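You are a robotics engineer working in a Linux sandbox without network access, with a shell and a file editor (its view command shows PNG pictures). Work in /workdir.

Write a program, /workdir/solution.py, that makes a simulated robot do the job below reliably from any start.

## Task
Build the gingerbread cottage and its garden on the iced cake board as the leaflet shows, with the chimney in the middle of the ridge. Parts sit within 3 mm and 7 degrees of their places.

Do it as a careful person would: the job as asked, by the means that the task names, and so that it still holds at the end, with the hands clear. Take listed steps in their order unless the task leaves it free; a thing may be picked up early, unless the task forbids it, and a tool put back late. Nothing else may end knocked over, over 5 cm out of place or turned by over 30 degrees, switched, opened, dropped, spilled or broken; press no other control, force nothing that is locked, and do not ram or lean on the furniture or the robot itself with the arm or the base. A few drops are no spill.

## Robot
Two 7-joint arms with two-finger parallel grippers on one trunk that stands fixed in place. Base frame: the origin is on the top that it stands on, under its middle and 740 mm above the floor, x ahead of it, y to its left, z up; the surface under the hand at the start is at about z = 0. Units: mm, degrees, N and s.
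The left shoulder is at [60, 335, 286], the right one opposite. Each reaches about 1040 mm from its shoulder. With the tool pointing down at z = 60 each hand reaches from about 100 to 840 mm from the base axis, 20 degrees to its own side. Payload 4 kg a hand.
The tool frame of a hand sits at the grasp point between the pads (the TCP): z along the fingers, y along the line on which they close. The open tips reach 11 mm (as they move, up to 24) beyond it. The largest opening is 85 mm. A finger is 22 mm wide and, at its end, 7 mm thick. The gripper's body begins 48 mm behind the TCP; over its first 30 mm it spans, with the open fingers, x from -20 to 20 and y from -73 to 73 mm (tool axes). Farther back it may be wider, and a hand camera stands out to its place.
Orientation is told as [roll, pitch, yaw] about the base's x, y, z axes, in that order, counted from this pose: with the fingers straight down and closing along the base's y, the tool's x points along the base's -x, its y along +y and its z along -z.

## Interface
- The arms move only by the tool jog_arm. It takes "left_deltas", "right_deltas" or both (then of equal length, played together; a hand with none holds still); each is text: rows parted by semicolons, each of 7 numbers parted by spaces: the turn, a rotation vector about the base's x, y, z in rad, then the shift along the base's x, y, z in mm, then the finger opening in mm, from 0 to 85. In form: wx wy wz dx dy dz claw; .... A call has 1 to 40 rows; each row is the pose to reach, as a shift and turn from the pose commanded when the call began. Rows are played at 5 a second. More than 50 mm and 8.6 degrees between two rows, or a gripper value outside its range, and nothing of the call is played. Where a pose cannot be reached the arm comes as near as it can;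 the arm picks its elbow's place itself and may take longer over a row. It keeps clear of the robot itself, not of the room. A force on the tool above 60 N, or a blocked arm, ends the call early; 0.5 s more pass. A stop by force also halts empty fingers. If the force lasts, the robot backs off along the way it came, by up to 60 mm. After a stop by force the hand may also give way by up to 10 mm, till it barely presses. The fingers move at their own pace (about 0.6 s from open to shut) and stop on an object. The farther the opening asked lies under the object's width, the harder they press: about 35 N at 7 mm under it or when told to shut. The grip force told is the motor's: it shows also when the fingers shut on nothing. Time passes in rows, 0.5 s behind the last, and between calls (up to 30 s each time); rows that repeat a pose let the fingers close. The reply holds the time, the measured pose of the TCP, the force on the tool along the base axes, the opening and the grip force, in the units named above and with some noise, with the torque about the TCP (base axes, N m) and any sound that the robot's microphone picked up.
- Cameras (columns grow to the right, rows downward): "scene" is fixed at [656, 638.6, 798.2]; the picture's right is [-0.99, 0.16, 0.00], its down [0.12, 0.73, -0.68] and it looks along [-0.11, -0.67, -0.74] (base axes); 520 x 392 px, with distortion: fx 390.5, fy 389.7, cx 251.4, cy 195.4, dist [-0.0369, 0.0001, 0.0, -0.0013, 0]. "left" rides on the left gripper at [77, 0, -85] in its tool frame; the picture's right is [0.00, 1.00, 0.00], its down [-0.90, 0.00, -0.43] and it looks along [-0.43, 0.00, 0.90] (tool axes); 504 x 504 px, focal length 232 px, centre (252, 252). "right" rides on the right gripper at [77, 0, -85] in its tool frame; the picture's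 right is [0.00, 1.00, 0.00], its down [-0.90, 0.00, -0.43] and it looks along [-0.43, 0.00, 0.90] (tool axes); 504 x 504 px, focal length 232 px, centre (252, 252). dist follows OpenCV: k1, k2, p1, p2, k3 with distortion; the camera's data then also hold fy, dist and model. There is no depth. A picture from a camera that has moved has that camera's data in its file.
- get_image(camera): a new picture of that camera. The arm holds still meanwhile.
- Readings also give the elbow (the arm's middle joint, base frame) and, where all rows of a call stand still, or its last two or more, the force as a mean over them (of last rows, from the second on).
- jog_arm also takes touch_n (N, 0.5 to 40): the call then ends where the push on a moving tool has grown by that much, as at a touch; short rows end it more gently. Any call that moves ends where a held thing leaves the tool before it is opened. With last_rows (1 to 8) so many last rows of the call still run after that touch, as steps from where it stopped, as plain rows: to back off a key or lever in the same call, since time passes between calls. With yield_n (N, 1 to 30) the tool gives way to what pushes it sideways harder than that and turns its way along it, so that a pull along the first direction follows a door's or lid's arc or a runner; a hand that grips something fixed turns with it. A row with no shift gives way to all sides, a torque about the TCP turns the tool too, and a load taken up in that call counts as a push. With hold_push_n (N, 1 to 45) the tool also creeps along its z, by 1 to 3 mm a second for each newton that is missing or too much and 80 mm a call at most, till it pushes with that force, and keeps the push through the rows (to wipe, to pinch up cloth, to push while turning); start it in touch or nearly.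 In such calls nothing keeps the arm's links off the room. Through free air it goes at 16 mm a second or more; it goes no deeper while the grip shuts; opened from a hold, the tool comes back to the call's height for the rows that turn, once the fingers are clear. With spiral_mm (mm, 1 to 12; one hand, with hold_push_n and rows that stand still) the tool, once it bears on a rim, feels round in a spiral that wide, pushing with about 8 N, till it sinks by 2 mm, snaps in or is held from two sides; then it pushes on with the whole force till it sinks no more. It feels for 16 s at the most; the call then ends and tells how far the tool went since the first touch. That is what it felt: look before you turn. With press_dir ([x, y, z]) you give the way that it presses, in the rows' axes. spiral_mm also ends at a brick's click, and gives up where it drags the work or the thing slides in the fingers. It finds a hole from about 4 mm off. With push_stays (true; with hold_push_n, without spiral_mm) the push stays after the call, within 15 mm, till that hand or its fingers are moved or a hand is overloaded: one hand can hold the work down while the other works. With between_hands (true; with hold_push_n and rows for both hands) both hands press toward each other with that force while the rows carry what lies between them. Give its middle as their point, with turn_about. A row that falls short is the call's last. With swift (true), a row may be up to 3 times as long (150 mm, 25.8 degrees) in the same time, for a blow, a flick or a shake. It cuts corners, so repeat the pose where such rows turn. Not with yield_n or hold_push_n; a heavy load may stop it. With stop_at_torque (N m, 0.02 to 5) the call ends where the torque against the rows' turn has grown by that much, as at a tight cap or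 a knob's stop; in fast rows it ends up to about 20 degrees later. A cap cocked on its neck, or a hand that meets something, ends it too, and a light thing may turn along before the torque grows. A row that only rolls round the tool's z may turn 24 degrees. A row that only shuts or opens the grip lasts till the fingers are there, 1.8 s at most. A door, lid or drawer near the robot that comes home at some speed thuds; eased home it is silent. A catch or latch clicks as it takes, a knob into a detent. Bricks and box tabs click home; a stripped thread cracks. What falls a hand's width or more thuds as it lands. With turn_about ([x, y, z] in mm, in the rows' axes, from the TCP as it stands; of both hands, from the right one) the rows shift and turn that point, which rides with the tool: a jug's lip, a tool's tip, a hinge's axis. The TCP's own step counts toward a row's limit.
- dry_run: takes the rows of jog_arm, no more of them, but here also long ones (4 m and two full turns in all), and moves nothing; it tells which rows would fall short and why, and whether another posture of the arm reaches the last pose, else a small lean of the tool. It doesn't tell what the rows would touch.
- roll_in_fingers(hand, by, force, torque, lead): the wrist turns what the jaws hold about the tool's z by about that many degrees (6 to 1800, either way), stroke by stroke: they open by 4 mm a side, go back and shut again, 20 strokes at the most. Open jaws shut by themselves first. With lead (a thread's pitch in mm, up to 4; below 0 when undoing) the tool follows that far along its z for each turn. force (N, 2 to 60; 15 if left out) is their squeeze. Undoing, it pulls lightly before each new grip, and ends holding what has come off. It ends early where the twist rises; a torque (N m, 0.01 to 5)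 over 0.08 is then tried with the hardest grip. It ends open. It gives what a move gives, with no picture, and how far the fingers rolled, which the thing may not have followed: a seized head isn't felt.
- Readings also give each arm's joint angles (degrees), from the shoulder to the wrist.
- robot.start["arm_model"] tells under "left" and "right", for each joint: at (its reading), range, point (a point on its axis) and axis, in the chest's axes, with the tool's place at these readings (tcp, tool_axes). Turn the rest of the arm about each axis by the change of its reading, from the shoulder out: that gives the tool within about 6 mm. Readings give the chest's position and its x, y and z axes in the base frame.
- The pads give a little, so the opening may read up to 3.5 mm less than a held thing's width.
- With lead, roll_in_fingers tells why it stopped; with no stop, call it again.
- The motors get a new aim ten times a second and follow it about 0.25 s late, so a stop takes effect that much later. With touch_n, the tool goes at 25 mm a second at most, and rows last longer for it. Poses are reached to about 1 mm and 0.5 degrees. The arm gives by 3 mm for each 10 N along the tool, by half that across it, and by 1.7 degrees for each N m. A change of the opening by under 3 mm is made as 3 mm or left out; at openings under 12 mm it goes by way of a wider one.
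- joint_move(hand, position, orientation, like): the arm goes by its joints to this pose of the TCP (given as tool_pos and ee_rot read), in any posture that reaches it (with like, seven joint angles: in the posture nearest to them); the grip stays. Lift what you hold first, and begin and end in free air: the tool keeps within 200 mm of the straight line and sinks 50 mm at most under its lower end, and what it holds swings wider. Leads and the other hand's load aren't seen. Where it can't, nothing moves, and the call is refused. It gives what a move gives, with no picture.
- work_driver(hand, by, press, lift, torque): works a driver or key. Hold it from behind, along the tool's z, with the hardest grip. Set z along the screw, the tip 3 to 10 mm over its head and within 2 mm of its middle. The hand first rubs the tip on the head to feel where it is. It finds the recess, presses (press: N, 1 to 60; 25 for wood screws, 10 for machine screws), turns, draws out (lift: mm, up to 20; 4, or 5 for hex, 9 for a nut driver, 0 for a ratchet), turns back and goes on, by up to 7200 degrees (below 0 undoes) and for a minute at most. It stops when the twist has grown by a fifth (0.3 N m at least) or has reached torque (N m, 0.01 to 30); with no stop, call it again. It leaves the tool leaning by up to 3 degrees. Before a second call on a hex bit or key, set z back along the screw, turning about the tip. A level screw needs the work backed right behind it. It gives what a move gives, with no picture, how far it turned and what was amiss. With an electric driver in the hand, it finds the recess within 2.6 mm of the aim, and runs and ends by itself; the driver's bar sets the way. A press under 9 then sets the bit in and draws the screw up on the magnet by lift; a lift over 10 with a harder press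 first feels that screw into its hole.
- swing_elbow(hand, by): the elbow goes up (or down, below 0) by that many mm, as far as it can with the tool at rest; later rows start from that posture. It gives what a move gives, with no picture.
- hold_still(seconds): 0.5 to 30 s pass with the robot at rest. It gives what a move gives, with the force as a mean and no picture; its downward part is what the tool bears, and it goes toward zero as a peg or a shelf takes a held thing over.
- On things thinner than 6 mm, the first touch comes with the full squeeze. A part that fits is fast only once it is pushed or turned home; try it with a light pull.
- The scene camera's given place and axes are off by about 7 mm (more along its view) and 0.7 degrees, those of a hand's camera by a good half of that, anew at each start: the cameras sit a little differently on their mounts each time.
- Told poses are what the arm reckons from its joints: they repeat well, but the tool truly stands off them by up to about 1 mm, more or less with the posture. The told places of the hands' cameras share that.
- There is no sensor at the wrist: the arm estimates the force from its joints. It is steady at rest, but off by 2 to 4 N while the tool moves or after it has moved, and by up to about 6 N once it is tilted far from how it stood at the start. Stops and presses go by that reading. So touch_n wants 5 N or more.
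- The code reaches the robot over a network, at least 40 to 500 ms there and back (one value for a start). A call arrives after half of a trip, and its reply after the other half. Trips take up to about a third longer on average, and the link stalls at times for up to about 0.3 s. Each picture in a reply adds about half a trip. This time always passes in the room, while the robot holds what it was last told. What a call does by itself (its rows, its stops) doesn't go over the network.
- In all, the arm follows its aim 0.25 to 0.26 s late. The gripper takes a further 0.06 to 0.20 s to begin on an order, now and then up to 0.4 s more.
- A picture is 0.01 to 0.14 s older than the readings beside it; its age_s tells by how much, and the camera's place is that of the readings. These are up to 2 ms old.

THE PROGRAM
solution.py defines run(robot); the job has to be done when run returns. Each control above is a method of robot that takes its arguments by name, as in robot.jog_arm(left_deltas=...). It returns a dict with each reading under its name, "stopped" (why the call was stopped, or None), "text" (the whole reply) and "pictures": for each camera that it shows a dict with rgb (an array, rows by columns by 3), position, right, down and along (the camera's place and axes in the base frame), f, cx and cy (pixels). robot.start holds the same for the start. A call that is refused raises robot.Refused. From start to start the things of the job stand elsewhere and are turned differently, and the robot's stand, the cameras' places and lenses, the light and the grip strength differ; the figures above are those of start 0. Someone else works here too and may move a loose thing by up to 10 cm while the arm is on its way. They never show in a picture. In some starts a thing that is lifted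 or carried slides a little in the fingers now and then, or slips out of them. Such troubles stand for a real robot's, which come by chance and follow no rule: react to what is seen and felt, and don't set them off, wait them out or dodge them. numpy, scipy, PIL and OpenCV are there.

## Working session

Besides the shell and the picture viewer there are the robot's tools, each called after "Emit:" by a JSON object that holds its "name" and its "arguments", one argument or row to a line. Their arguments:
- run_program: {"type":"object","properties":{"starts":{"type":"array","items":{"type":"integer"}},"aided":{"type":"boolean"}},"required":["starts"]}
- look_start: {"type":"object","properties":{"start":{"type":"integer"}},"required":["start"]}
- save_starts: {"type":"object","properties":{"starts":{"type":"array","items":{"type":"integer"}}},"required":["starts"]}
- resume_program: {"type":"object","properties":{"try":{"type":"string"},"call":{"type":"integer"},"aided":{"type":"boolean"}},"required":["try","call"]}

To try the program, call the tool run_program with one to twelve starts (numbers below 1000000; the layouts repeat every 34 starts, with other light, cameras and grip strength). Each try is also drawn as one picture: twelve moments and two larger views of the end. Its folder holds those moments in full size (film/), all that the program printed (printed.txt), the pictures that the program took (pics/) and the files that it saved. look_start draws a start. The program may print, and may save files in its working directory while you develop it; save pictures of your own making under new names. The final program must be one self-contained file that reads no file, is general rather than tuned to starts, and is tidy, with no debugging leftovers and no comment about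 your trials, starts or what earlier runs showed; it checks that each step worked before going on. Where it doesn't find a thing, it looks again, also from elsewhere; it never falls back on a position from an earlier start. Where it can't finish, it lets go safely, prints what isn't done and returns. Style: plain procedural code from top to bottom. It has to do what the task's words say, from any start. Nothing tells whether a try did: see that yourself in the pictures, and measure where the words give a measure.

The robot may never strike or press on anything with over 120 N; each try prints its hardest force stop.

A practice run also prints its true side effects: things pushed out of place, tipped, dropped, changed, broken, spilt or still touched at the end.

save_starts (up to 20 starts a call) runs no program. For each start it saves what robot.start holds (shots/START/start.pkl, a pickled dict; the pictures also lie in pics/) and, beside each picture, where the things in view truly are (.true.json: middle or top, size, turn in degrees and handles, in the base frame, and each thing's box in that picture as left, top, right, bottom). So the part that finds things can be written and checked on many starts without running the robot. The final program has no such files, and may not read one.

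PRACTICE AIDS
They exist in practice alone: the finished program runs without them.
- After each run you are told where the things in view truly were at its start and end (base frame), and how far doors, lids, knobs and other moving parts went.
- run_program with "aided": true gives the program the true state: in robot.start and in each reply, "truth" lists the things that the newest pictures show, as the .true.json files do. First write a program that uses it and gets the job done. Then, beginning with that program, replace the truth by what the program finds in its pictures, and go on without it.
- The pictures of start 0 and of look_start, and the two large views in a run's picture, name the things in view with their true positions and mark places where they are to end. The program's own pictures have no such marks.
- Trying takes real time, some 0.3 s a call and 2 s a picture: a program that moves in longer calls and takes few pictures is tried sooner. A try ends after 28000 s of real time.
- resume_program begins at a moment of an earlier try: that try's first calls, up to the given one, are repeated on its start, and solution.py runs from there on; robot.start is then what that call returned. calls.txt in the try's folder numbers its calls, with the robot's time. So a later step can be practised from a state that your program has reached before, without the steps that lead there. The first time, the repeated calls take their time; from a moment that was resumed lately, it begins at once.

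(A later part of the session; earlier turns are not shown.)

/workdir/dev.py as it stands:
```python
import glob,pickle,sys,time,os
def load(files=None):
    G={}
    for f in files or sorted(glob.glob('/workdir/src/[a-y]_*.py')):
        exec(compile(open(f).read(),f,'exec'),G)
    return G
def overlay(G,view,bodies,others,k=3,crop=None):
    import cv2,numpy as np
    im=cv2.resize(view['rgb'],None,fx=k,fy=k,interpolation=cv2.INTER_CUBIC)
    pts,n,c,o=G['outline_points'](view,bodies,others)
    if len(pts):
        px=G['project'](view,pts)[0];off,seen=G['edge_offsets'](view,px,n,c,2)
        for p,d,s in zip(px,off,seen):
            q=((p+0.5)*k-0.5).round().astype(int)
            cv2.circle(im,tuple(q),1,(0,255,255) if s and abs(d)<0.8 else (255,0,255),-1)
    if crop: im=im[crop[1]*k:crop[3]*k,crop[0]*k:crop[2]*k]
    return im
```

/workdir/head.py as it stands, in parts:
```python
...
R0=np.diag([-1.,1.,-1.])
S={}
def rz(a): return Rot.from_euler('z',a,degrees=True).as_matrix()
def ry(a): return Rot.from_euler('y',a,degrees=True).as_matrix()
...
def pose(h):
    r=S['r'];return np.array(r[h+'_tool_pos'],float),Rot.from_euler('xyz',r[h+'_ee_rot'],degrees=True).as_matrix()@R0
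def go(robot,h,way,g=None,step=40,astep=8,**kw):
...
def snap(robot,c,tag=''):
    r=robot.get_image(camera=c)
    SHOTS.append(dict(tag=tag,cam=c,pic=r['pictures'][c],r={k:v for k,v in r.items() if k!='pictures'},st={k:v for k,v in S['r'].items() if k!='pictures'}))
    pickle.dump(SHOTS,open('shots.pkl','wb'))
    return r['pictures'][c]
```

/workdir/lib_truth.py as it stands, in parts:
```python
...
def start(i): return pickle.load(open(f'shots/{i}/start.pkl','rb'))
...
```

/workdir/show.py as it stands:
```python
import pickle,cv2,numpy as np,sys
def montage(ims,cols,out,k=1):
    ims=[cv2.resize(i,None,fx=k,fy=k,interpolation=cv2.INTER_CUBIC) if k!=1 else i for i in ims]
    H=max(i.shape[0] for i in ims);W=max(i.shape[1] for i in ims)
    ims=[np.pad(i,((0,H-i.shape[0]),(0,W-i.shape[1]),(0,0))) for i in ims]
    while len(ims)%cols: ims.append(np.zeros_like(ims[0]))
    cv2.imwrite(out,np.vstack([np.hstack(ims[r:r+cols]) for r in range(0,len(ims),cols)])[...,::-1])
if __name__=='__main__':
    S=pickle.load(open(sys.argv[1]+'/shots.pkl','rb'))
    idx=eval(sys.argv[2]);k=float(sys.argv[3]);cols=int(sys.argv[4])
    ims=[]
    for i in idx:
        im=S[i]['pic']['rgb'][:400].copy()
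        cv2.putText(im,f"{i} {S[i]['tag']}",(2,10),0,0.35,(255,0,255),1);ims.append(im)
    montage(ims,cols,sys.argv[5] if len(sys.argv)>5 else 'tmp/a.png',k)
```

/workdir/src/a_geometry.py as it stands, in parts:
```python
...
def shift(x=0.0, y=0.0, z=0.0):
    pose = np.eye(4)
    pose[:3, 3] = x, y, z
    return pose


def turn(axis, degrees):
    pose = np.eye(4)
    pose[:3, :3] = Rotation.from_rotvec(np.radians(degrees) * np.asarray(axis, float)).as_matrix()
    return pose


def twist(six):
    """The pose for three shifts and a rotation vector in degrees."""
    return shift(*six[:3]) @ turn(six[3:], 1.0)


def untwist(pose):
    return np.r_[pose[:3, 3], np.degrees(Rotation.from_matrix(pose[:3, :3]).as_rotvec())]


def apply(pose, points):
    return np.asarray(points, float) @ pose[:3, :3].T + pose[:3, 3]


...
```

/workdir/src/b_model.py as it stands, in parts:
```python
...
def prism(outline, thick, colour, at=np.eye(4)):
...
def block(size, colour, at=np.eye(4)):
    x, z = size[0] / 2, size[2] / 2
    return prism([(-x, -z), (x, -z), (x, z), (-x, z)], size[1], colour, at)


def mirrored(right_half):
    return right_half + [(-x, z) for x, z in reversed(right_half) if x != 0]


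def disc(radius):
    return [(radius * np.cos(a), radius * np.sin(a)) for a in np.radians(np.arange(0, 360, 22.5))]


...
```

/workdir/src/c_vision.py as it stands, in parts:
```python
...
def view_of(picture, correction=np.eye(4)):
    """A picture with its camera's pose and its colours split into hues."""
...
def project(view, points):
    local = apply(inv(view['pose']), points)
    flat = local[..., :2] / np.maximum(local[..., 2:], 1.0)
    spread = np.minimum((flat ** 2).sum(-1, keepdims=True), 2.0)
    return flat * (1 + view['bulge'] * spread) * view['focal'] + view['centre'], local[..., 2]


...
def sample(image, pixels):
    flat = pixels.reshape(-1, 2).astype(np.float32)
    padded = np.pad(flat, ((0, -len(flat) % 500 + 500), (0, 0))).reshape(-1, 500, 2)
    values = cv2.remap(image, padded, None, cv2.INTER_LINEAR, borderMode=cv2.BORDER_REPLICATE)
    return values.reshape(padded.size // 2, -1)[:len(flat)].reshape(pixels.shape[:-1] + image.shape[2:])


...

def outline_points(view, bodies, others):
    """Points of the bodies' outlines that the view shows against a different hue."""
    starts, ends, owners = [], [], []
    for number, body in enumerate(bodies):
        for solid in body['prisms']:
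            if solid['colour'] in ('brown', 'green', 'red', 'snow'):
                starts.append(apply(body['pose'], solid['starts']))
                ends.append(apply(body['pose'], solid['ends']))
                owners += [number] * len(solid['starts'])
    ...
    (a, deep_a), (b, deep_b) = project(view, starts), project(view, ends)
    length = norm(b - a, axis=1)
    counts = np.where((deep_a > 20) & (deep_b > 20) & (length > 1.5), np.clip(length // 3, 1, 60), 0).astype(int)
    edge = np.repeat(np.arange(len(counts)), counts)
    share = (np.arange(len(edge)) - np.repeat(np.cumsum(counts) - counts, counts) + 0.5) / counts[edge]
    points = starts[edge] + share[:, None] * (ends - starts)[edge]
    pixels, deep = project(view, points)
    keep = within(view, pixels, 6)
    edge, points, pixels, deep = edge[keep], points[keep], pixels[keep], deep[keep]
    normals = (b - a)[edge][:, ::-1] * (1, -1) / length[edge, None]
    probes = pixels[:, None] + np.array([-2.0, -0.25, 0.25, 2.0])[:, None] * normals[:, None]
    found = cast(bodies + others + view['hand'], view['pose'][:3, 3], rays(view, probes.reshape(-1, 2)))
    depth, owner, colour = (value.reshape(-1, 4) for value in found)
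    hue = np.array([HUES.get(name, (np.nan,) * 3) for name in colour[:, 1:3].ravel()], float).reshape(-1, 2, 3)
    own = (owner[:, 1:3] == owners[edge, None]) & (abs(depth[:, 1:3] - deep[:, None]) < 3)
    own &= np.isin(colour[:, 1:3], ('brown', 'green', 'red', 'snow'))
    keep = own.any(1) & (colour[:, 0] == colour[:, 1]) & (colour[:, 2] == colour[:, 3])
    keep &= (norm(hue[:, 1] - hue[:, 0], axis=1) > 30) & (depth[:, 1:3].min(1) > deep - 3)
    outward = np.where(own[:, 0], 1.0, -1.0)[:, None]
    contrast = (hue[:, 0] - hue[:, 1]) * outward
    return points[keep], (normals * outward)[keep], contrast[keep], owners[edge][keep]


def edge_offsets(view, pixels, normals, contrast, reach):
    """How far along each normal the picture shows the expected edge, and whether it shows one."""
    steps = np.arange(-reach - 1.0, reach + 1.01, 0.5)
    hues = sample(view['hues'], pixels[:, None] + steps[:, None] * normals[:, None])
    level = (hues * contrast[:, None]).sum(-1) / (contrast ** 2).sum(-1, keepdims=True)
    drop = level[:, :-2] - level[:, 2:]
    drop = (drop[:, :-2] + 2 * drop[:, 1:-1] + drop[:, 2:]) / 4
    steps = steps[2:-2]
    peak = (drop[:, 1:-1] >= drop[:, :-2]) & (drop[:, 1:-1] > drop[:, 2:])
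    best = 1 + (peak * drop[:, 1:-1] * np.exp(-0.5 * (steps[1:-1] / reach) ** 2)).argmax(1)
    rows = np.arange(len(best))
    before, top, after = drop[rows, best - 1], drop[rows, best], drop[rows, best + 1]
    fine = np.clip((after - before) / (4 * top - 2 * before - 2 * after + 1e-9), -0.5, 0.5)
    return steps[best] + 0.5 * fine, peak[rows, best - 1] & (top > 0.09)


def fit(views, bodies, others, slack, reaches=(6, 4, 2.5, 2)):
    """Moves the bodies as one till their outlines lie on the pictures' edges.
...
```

View /workdir/tmp/a.png

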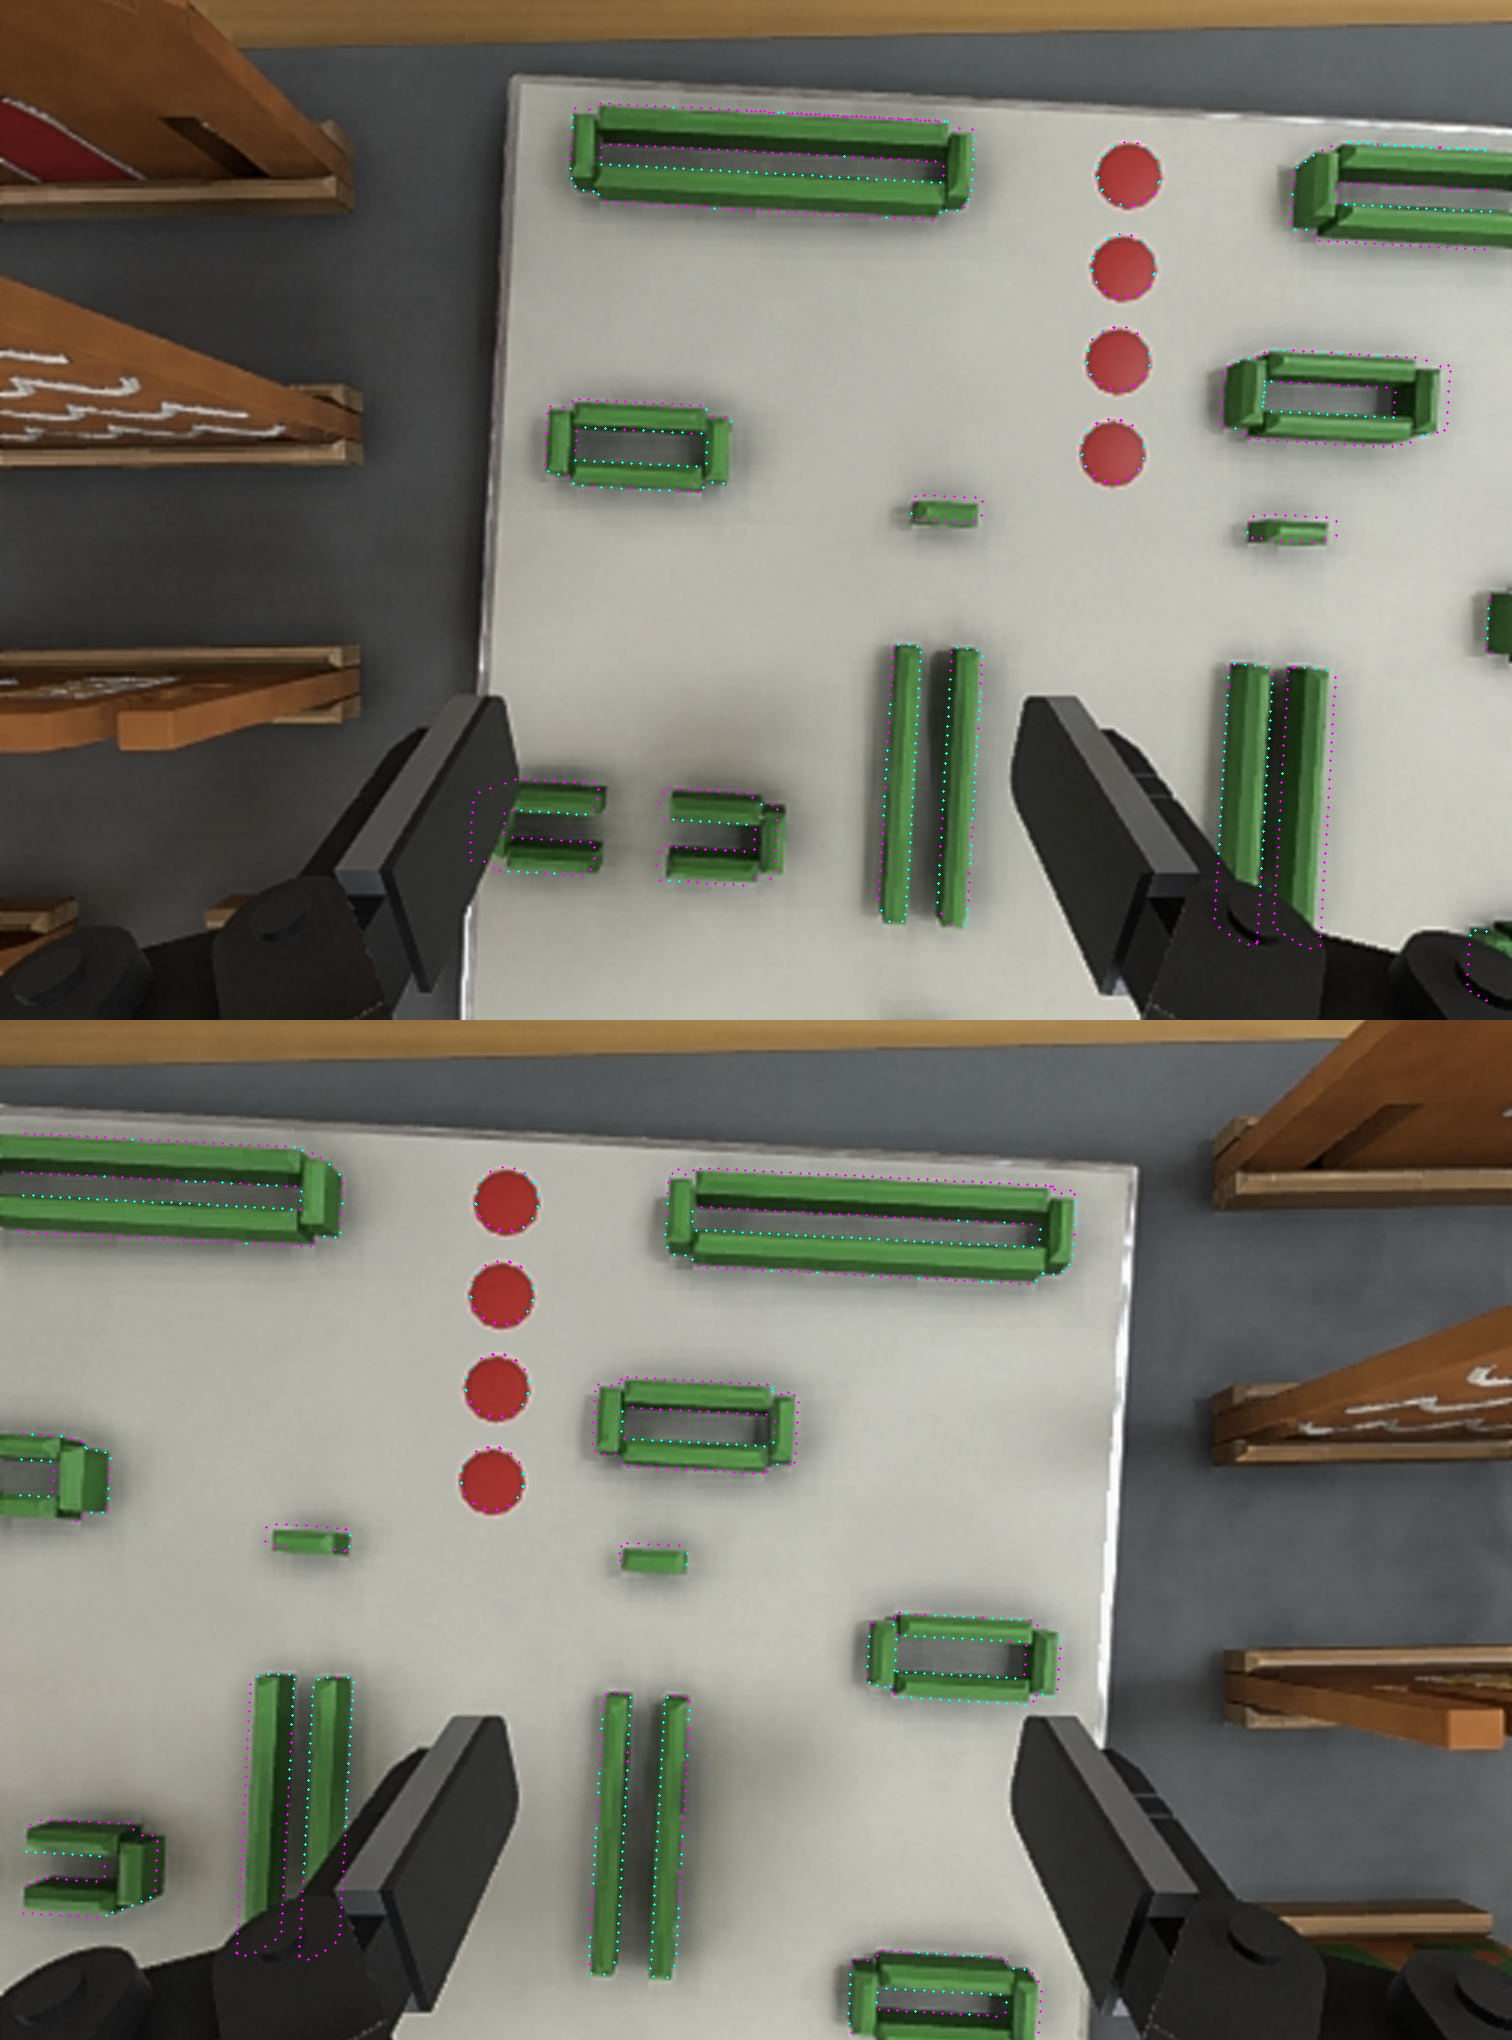

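```bash
cd /workdir; cat head.py > solution.py; cat >> solution.py <<'E'
def frame(T):
    a=np.array([t for t in T if 'door gable' in t['name']][0]['centre'][:2]);b=np.array([t for t in T if 'window gable' in t['name']][0]['centre'][:2])
    v=b-a;return np.r_[(a+b)/2,0],np.degrees(np.arctan2(v[1],v[0]))-90
def run(robot):
    S['r']=robot.start
    T=robot.start['truth']
    o,ang=frame(T)
    Y={'left':0,'right':0}
    def at(h,p,yaw,tag,g=20,tilt=0):
        Q=rz(yaw)@ry(tilt)@R0;p=np.array(p,float);p0,Q0=pose(h)
        zz=max(p[2],p0[2],165)
        way=[(np.r_[p0[:2],zz],Q0),(np.r_[(p0+p)[:2]/2,zz],rz((Y[h]+yaw)/2)@R0),(np.r_[p[:2],zz],Q),(p,Q)]
        Y[h]=yaw
        go(robot,h,way,g=g)
        if tag: snap(robot,h,tag)
    for h,sg in(('left',1),('right',-1)):
        v='right' if h=='left' else 'left'
        at(v,[400,-sg*430,300],-sg*90,None)
        B=np.array([t for t in robot.get_image(camera='scene')['truth'] if 'board' in t['name']][0]['centre'],float)*[1,1,0]
        for yaw,z,d in[(60,200,0),(150,200,0),(240,200,0),(240,110,0),(150,110,0),(60,110,0)]:
            at(h,B+rz(sg*yaw)@[d,0,z],sg*yaw,'board')
        for d,yaw in[((60,60),90),((-50,60),90),((-50,-40),90),((60,-40),90),((60,-60),270),((-50,-60),270),((-50,40),270),((60,40),270)]:
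            at(h,B+[d[0],d[1]*sg,70],sg*yaw,'board')
        for u,w,z,yaw in[(0,245,170,90),(130,245,130,90),(195,275,135,90),(260,250,110,90),(130,245,160,180),(240,270,140,180),(195,275,135,270),(65,245,160,270)]:
            at(h,o+rz(ang)@[u,sg*w,z],sg*yaw+ang,'rack')
    at('right',[400,-430,300],-90,None)
    h='left'
    C=[t for t in robot.get_image(camera='scene')['truth'] if 'chim' in t['name']][0];print(C)
    c=np.array(C['centre'],float)
    for yaw in (30,120,210,280):
        at(h,c+[0,0,75],yaw,'chim',g=50)
    yaw=(C['yaw']-45)%180+45
    at(h,c+[0,0,75],yaw,'chim',g=40)
    p=c+[0,0,22];Q=rz(yaw)@R0
    go(robot,h,[(p,Q)],step=10);go(robot,h,[(p,Q)]);snap(robot,h,'chim')
    for g in np.arange(28,21,-0.4):
        robot.jog_arm(**{h+'_deltas':'0 0 0 0 0 0 34'})
        r=robot.jog_arm(**{h+'_deltas':f'0 0 0 0 0 0 {g};0 0 0 0 0 0 {g}'})
        print(round(g,1),r[h+'_finger_gap'],r[h+'_grasp_force'],r.get('heard'))
        if r.get('heard'):break
    S['r']=r;snap(robot,h,'chim')
    go(robot,h,[(p,Q)],g=40);go(robot,h,[(p+[0,0,100],Q)])
E
```

```text
(no output)
```

Emit:
{"name": "run_program", "arguments": {
  "starts": [10,2],
  "aided": true
}}

```text
start 10: the program ran to its end; ended at 244 s after 153 calls; force stops 0; side effects: none; picture: runs/009_start10/film.png
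truly, at the start (base frame, mm): iced cake board middle [507.0, 37.0, 20.0], turned 90.0 degrees; gingerbread side wall middle [511.0, -208.0, 38.0], turned 90.0 degrees; gingerbread side wall middle [513.0, 282.0, 38.0], turned 90.0 degrees; gingerbread door gable middle [381.0, -207.0, 66.0], turned 90.0 degrees; gingerbread window gable middle [383.0, 283.0, 66.0], turned 90.0 degrees; gingerbread roof slab middle [446.0, -208.0, 53.0], turned 90.0 degrees; gingerbread roof slab middle [448.0, 282.0, 53.0], turned 90.0 degrees; gingerbread lower tree half middle [578.0, 252.0, 42.0], turned 90.0 degrees; gingerbread upper tree half middle [578.0, 347.0, 52.0], turned 90.0 degrees; gingerbread tall sunflower middle [575.0, -308.0, 56.0], turned 90.0 degrees; gingerbread short sunflower middle [575.0, -238.0, 41.0], turned 90.0 degrees; gingerbread short sunflower middle [576.0, -168.0, 41.0], turned 90.0 degrees; gingerbread cat middle [640.0, -283.0, 36.0], turned 90.0 degrees; gingerbread fence middle [641.0, -188.0, 25.0], turned 90.0 degrees; gingerbread fence middle [643.0, 262.0, 25.0], turned 90.0 degrees; gingerbread chimney middle [676.0, 91.0, 29.0], turned -122.0 degrees
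truly, at the end (base frame, mm): iced cake board middle [477.0, 31.0, 20.0], turned 90.0 degrees; gingerbread side wall middle [511.0, -208.0, 38.0], turned 90.0 degrees; gingerbread side wall middle [513.0, 282.0, 38.0], turned 90.0 degrees; gingerbread door gable middle [381.0, -207.0, 66.0], turned 90.0 degrees; gingerbread window gable middle [383.0, 283.0, 66.0], turned 90.0 degrees; gingerbread roof slab middle [446.0, -208.0, 53.0], turned 90.0 degrees; gingerbread roof slab middle [448.0, 282.0, 53.0], turned 90.0 degrees; gingerbread lower tree half middle [578.0, 252.0, 42.0], turned 90.0 degrees; gingerbread upper tree half middle [578.0, 347.0, 52.0], turned 90.0 degrees; gingerbread tall sunflower middle [575.0, -308.0, 56.0], turned 90.0 degrees; gingerbread short sunflower middle [575.0, -238.0, 41.0], turned 90.0 degrees; gingerbread short sunflower middle [576.0, -168.0, 41.0], turned 90.0 degrees; gingerbread cat middle [640.0, -283.0, 36.0], turned 90.0 degrees; gingerbread fence middle [641.0, -188.0, 25.0], turned 90.0 degrees; gingerbread fence middle [643.0, 262.0, 25.0], turned 90.0 degrees; gingerbread chimney middle [677.0, 92.0, 29.0], turned -122.0 degrees
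{'name': 'gingerbread chimney', 'centre': [676.0, 91.0, 29.0], 'size': [32.0, 24.0, 40.0], 'yaw': -122.0, 'tilt': 0, 'foot_top_z': [9.0, 49.0]}
28.0 28.1 0.0 None
27.6 28.1 0.0 None
27.2 26.6 0.1 None
26.8 26.6 0.0 None
26.4 26.6 0.0 None
26.0 25.9 0.0 None
25.6 25.9 0.0 None
25.2 24.8 0.1 None
24.8 24.8 0.1 None
24.4 24.8 0.1 None
24.0 24.1 0.1 None
23.6 24.1 0.1 None
23.2 23.7 1.9 None
22.8 23.7 2.9 None
22.4 23.7 2.8 None
22.0 23.7 6.1 None
21.6 23.7 7.6 None
21.2 23.7 6.2 None

start 2: the program ran to its end; ended at 220 s after 154 calls; force stops 0; side effects: none; picture: runs/009_start2/film.png
truly, at the start (base frame, mm): iced cake board middle [507.0, -63.0, 20.0], turned 91.0 degrees; gingerbread side wall middle [514.0, -308.0, 38.0], turned 91.0 degrees; gingerbread side wall middle [509.0, 182.0, 38.0], turned 91.0 degrees; gingerbread door gable middle [384.0, -309.0, 66.0], turned 91.0 degrees; gingerbread window gable middle [379.0, 181.0, 66.0], turned 91.0 degrees; gingerbread roof slab middle [449.0, -309.0, 53.0], turned 91.0 degrees; gingerbread roof slab middle [444.0, 181.0, 53.0], turned 91.0 degrees; gingerbread lower tree half middle [574.0, 153.0, 42.0], turned 91.0 degrees; gingerbread upper tree half middle [573.0, 248.0, 52.0], turned 91.0 degrees; gingerbread tall sunflower middle [580.0, -407.0, 56.0], turned 91.0 degrees; gingerbread short sunflower middle [580.0, -337.0, 41.0], turned 91.0 degrees; gingerbread short sunflower middle [579.0, -267.0, 41.0], turned 91.0 degrees; gingerbread cat middle [645.0, -381.0, 36.0], turned 91.0 degrees; gingerbread fence middle [644.0, -286.0, 25.0], turned 91.0 degrees; gingerbread fence middle [639.0, 164.0, 25.0], turned 91.0 degrees; gingerbread chimney middle [660.0, 314.0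, 29.0], turned 145.0 degrees
truly, at the end (base frame, mm): iced cake board middle [507.0, -63.0, 20.0], turned 91.0 degrees; gingerbread side wall middle [514.0, -308.0, 38.0], turned 91.0 degrees; gingerbread side wall middle [509.0, 182.0, 38.0], turned 91.0 degrees; gingerbread door gable middle [384.0, -309.0, 66.0], turned 91.0 degrees; gingerbread window gable middle [379.0, 181.0, 66.0], turned 91.0 degrees; gingerbread roof slab middle [449.0, -309.0, 53.0], turned 91.0 degrees; gingerbread roof slab middle [444.0, 181.0, 53.0], turned 91.0 degrees; gingerbread upper tree half middle [573.0, 248.0, 52.0], turned 91.0 degrees; gingerbread tall sunflower middle [580.0, -407.0, 56.0], turned 91.0 degrees; gingerbread short sunflower middle [580.0, -337.0, 41.0], turned 91.0 degrees; gingerbread short sunflower middle [579.0, -267.0, 41.0], turned 91.0 degrees; gingerbread cat middle [645.0, -381.0, 36.0], turned 91.0 degrees; gingerbread fence middle [644.0, -286.0, 25.0], turned 91.0 degrees; gingerbread fence middle [639.0, 164.0, 25.0], turned 91.0 degrees; gingerbread chimney middle [660.0, 313.0, 29.0], turned 145.0 degrees; gingerbread parts board middle [517.0, -63.0, 10.0], turned 91.0 degrees
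{'name': 'gingerbread chimney', 'centre': [660.0, 314.0, 29.0], 'size': [32.0, 24.0, 40.0], 'yaw': 145.0, 'tilt': 0, 'foot_top_z': [9.0, 49.0]}
28.0 27.7 0.0 None
27.6 27.7 0.0 None
27.2 26.9 0.0 None
26.8 26.9 0.1 None
26.4 26.9 0.0 None
26.0 25.5 0.1 None
25.6 25.5 0.1 None
25.2 24.9 0.1 None
24.8 24.9 0.0 None
24.4 24.9 0.0 None
24.0 23.5 0.0 None
23.6 23.5 0.0 None
23.2 23.5 1.4 None
22.8 23.5 3.5 None
22.4 23.5 3.8 None
22.0 23.5 3.4 None
21.6 23.5 6.4 None
21.2 23.5 7.1 None
```

```bash
cd /workdir; python3 show.py runs/009_start2 "[44,45,46,47,49,50]" 1 3 tmp/b.png
cat > tmp/bundle.py <<'E'
import sys;sys.path.insert(0,'.')
from dev import *
G=load();globals().update(G)
from show import montage
np.set_printoptions(precision=2,suppress=True,linewidth=170)
src=open('src/c_vision.py').read()
a=src.index('def outline_points');b=src.index('def edge_offsets')
exec(src[a:b].replace('def outline_points','def op2').replace("edge, points, pixels, deep = edge[keep]","share=share[keep];edge, points, pixels, deep = edge[keep]").replace("owners[edge][keep]","edge[keep],share[keep]"),G)
op2=G['op2']
def edges(bodies):
    s=[];e=[]
    for b in bodies:
        for p in b['prisms']:
            if p['colour'] in('brown','green','red','snow'):s.append(apply(b['pose'],p['starts']));e.append(apply(b['pose'],p['ends']))
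    return np.vstack(s),np.vstack(e)
def fine(view,px,n,off):
    st=np.arange(-2,2.01,0.25)
    c=sample(view['rgb'].astype('f4'),px[:,None]+(off[:,None]+st)[...,None]*n[:,None])
    d=((c[:,4:]-c[:,:-4])**2).sum(-1);st=st[2:-2]
    w=np.maximum(d-0.5*d.max(1,keepdims=True),0)
    return off+(w*st).sum(1)/(w.sum(1)+1e-9)
def bundle(views,poses,mk,P,others=lambda pose:[],its=(3,2.5,2,2,2),usefine=True):
    keys=list(P)
    for reach in its:
        base=edges([dict(pose=np.eye(4),prisms=mk(P))])
        var=[edges([dict(pose=np.eye(4),prisms=mk({**P,k:P[k]+0.01}))]) for k in keys]
        n=len(keys)+6*len(views);A=[];B=[]
        for i,(v,pose) in enumerate(zip(views,poses)):
            pts,nr,con,ed,sh=op2(v,[dict(pose=pose,prisms=mk(P))],others(pose))
            px=project(v,pts)[0];off,seen=edge_offsets(v,px,nr,con,reach)
            if usefine:off=fine(v,px,nr,off)
            J=np.zeros((len(pts),n));f=lambda se:se[0][ed]+sh[:,None]*(se[1]-se[0])[ed]
            for j,se in enumerate(var):J[:,j]=((project(v,apply(pose,f(se)))[0]-px)*nr).sum(1)/0.01
            for j in range(6):J[:,len(keys)+6*i+j]=((project(v,apply(pose@twist(np.eye(6)[j]*0.01),f(base)))[0]-px)*nr).sum(1)/0.01
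            A.append(J[seen]);B.append(off[seen])
        A=np.vstack(A);B=np.concatenate(B);x=np.zeros(n)
        for wd in(1.5,1,.7,.5,.5):
            w=1/(1+((B-A@x)/wd)**2)**2;x=np.linalg.solve((A.T*w)@A+np.eye(n)*1,(A.T*w)@B)
        for j,k in enumerate(keys):P[k]+=x[j]
        for i in range(len(views)):poses[i]=poses[i]@twist(x[len(keys)+6*i:][:6])
        r=B-A@x;print(len(B),'mad',np.median(abs(r)).round(3),'in',(abs(r)<0.8).mean().round(3))
    print({k:round(float(v),2) for k,v in P.items()})
def fingermask(v,g):
    return [dict(pose=v['pose']@inv(CAM),prisms=[block((30,g+30,70),'dark',shift(0,0,-10)),block((45,150,60),'dark',shift(0,0,-45))])]
CAM=np.eye(4);CAM[:3,:3]=np.array([[0,1,0],[-.9036,0,-.4283],[-.4283,0,.9036]]).T;CAM[:3,3]=77,0,-85
if __name__=='__main__':
    P=dict(w=2.5,h=10,ch=3,tw=.5,gap=4.5,eg=1,el=14,dr=7.6,d0=-36,d1=-58,d2=-80,d3=-102,fx=85,fy=-98,fl=80,s1x=-112,s1y=0,s2x=112,s2y=-30,s3x=-112,s3y=80,sl=30,cx=-48,cy=-50,cl=34,tx=110,ty=60,t0=8,t1=29,tl=58,wr=31,wl=120,wel=14,wh=10,weh=10,ex=0,wgap=4.5,dz=.2)
    def mk(P):
        def rb(L,at,h):return prism(mirrored([(P['w'],0),(P['w'],h-P['ch']),(P['tw'],h)]),L,'green',at)
        def sk(at,L,spans,el=P['el'],h=P['h'],eh=P['h'],gap=P['gap']):
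            return [rb(b-a,at@shift((a+b)/2,s*(gap+P['w']))@turn(Z,90),h) for a,b in spans for s in(-1,1)]+[rb(el,at@shift(s*(L/2+P['eg']+P['w'])),eh) for s in(-1,1)]
        pr=[block((300,240,12),'icing',shift(z=-6))]+[prism(disc(P['dr']),0.2,'red',shift(0,P[f'd{i}'],P['dz'])@FLAT) for i in range(4)]
        for x,y,L in[(-85,P['fy'],P['fl']),(85,P['fy'],P['fl']),(P['s1x'],P['s1y'],P['sl']),(P['s2x'],P['s2y'],P['sl']),(P['s3x'],P['s3y'],P['sl']),(P['cx'],P['cy'],P['cl'])]:
            if abs(x)==85:x=np.sign(x)*P['fx']
            pr+=sk(shift(x,y),L,[(-L/2-P['ex'],L/2+P['ex'])])
        pr+=sk(shift(P['tx'],P['ty']),P['tl'],[(-P['t1'],-P['t0']),(P['t0'],P['t1'])])
        for x in(-40,40):pr+=sk(shift(x,44)@turn(Z,90),P['wl'],[(-P['wr'],P['wr'])],P['wel'],P['wh'],P['weh'],P['wgap'])
        return pr
    S=pickle.load(open('runs/009_start2/shots.pkl','rb'))
    views=[];poses=[]
    for s in S:
        if s['tag']!='board':continue
        v=view_of(s['pic']);v['hand']=fingermask(v,20)
        b=dict(pose=shift(507,-63,21)@turn(Z,90.7),prisms=mk(P))
        r=fit([v],[b],[],[9,9,5,1,1,2],(10,8,6,4,2.5,2))
        if r['match']>0.5 and r['count']>400:views.append(v);poses.append(b['pose'])
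    print(len(views))
    bundle(views,poses,mk,P)
    for v,p in zip(views,poses):print(untwist(inv(shift(507,-63,21)@turn(Z,90.7))@p))
    bundle(views,poses,mk,dict(P),usefine=False,its=(2,2))
E
python3 tmp/bundle.py
```

```text
22
15081 mad 0.196 in 0.854
15999 mad 0.174 in 0.882
16386 mad 0.161 in 0.9
21096 mad 0.157 in 0.897
21174 mad 0.157 in 0.896
{'w': 2.48, 'h': 6.01, 'ch': -0.02, 'tw': 2.49, 'gap': 4.24, 'eg': 0.76, 'el': 14.32, 'dr': 7.8, 'd0': -36.05, 'd1': -58.02, 'd2': -80.05, 'd3': -102.03, 'fx': 85.03, 'fy': -99.08, 'fl': 80.2, 's1x': -112.07, 's1y': -1.04, 's2x': 111.97, 's2y': -31.02, 's3x': -112.12, 's3y': 79.02, 'sl': 30.18, 'cx': -48.02, 'cy': -51.05, 'cl': 33.18, 'tx': 107.9, 'ty': 59.0, 't0': 7.98, 't1': 29.03, 'tl': 58.08, 'wr': 31.97, 'wl': 120.2, 'wel': 13.96, 'wh': 6.14, 'weh': 6.11, 'ex': -0.08, 'wgap': 4.22, 'dz': 0.01}
[ 1.68  0.5   2.99  0.4  -0.01  0.29]
[1.09 2.05 3.46 0.12 0.45 0.25]
[-0.63  1.59  3.39 -0.17  0.09  0.23]
[-0.27  2.53  3.67 -0.25  0.11  0.26]
[ 1.44  2.34  3.44 -0.03  0.37  0.31]
[1.6  0.4  3.7  0.35 0.06 0.34]
[-0.63  2.09  3.8  -0.38 -0.07  0.31]
[-0.89  1.27  4.17 -0.36 -0.14  0.28]
[-1.12  1.47  3.82 -0.36 -0.1   0.24]
[ 1.13  7.22  3.66  0.61 -0.11 -0.49]
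[ 5.04  0.79  3.93  0.21 -0.08 -0.4 ]
[-1.4  -3.09  3.52 -0.12  0.29 -0.48]
[-1.64 -2.47  3.74 -0.21  0.22 -0.49]
[ 4.22  1.13  4.46 -0.01 -0.18 -0.45]
[ 0.98  6.03  3.6   0.46 -0.18 -0.46]
[ 3.31  4.7   4.62  0.2  -0.22 -0.44]
[ 2.69  5.92  3.39  0.32 -0.21 -0.51]
[ 2.95  5.62  3.31  0.36 -0.27 -0.48]
[ 3.73  4.4   3.54  0.25 -0.34 -0.41]
[ 4.4   0.65  4.21  0.06 -0.17 -0.39]
[-3.53 -1.63  4.03  0.06  0.44 -0.53]
[-2.92 -1.5   4.06 -0.63  0.92 -0.23]
21175 mad 0.14 in 0.962
19423 mad 0.143 in 0.937
{'w': 2.21, 'h': 5.95, 'ch': -0.15, 'tw': 2.28, 'gap': 4.46, 'eg': 1.05, 'el': 13.81, 'dr': 7.65, 'd0': -36.02, 'd1': -58.0, 'd2': -80.01, 'd3': -102.0, 'fx': 85.04, 'fy': -99.18, 'fl': 80.22, 's1x': -112.23, 's1y': -1.0, 's2x': 112.02, 's2y': -31.0, 's3x': -112.24, 's3y': 79.16, 'sl': 30.23, 'cx': -48.05, 'cy': -51.07, 'cl': 33.17, 'tx': 108.04, 'ty': 59.09, 't0': 8.17, 't1': 28.75, 'tl': 58.08, 'wr': 31.77, 'wl': 120.15, 'wel': 13.42, 'wh': 6.12, 'weh': 5.96, 'ex': -0.36, 'wgap': 4.46, 'dz': -0.2}
```

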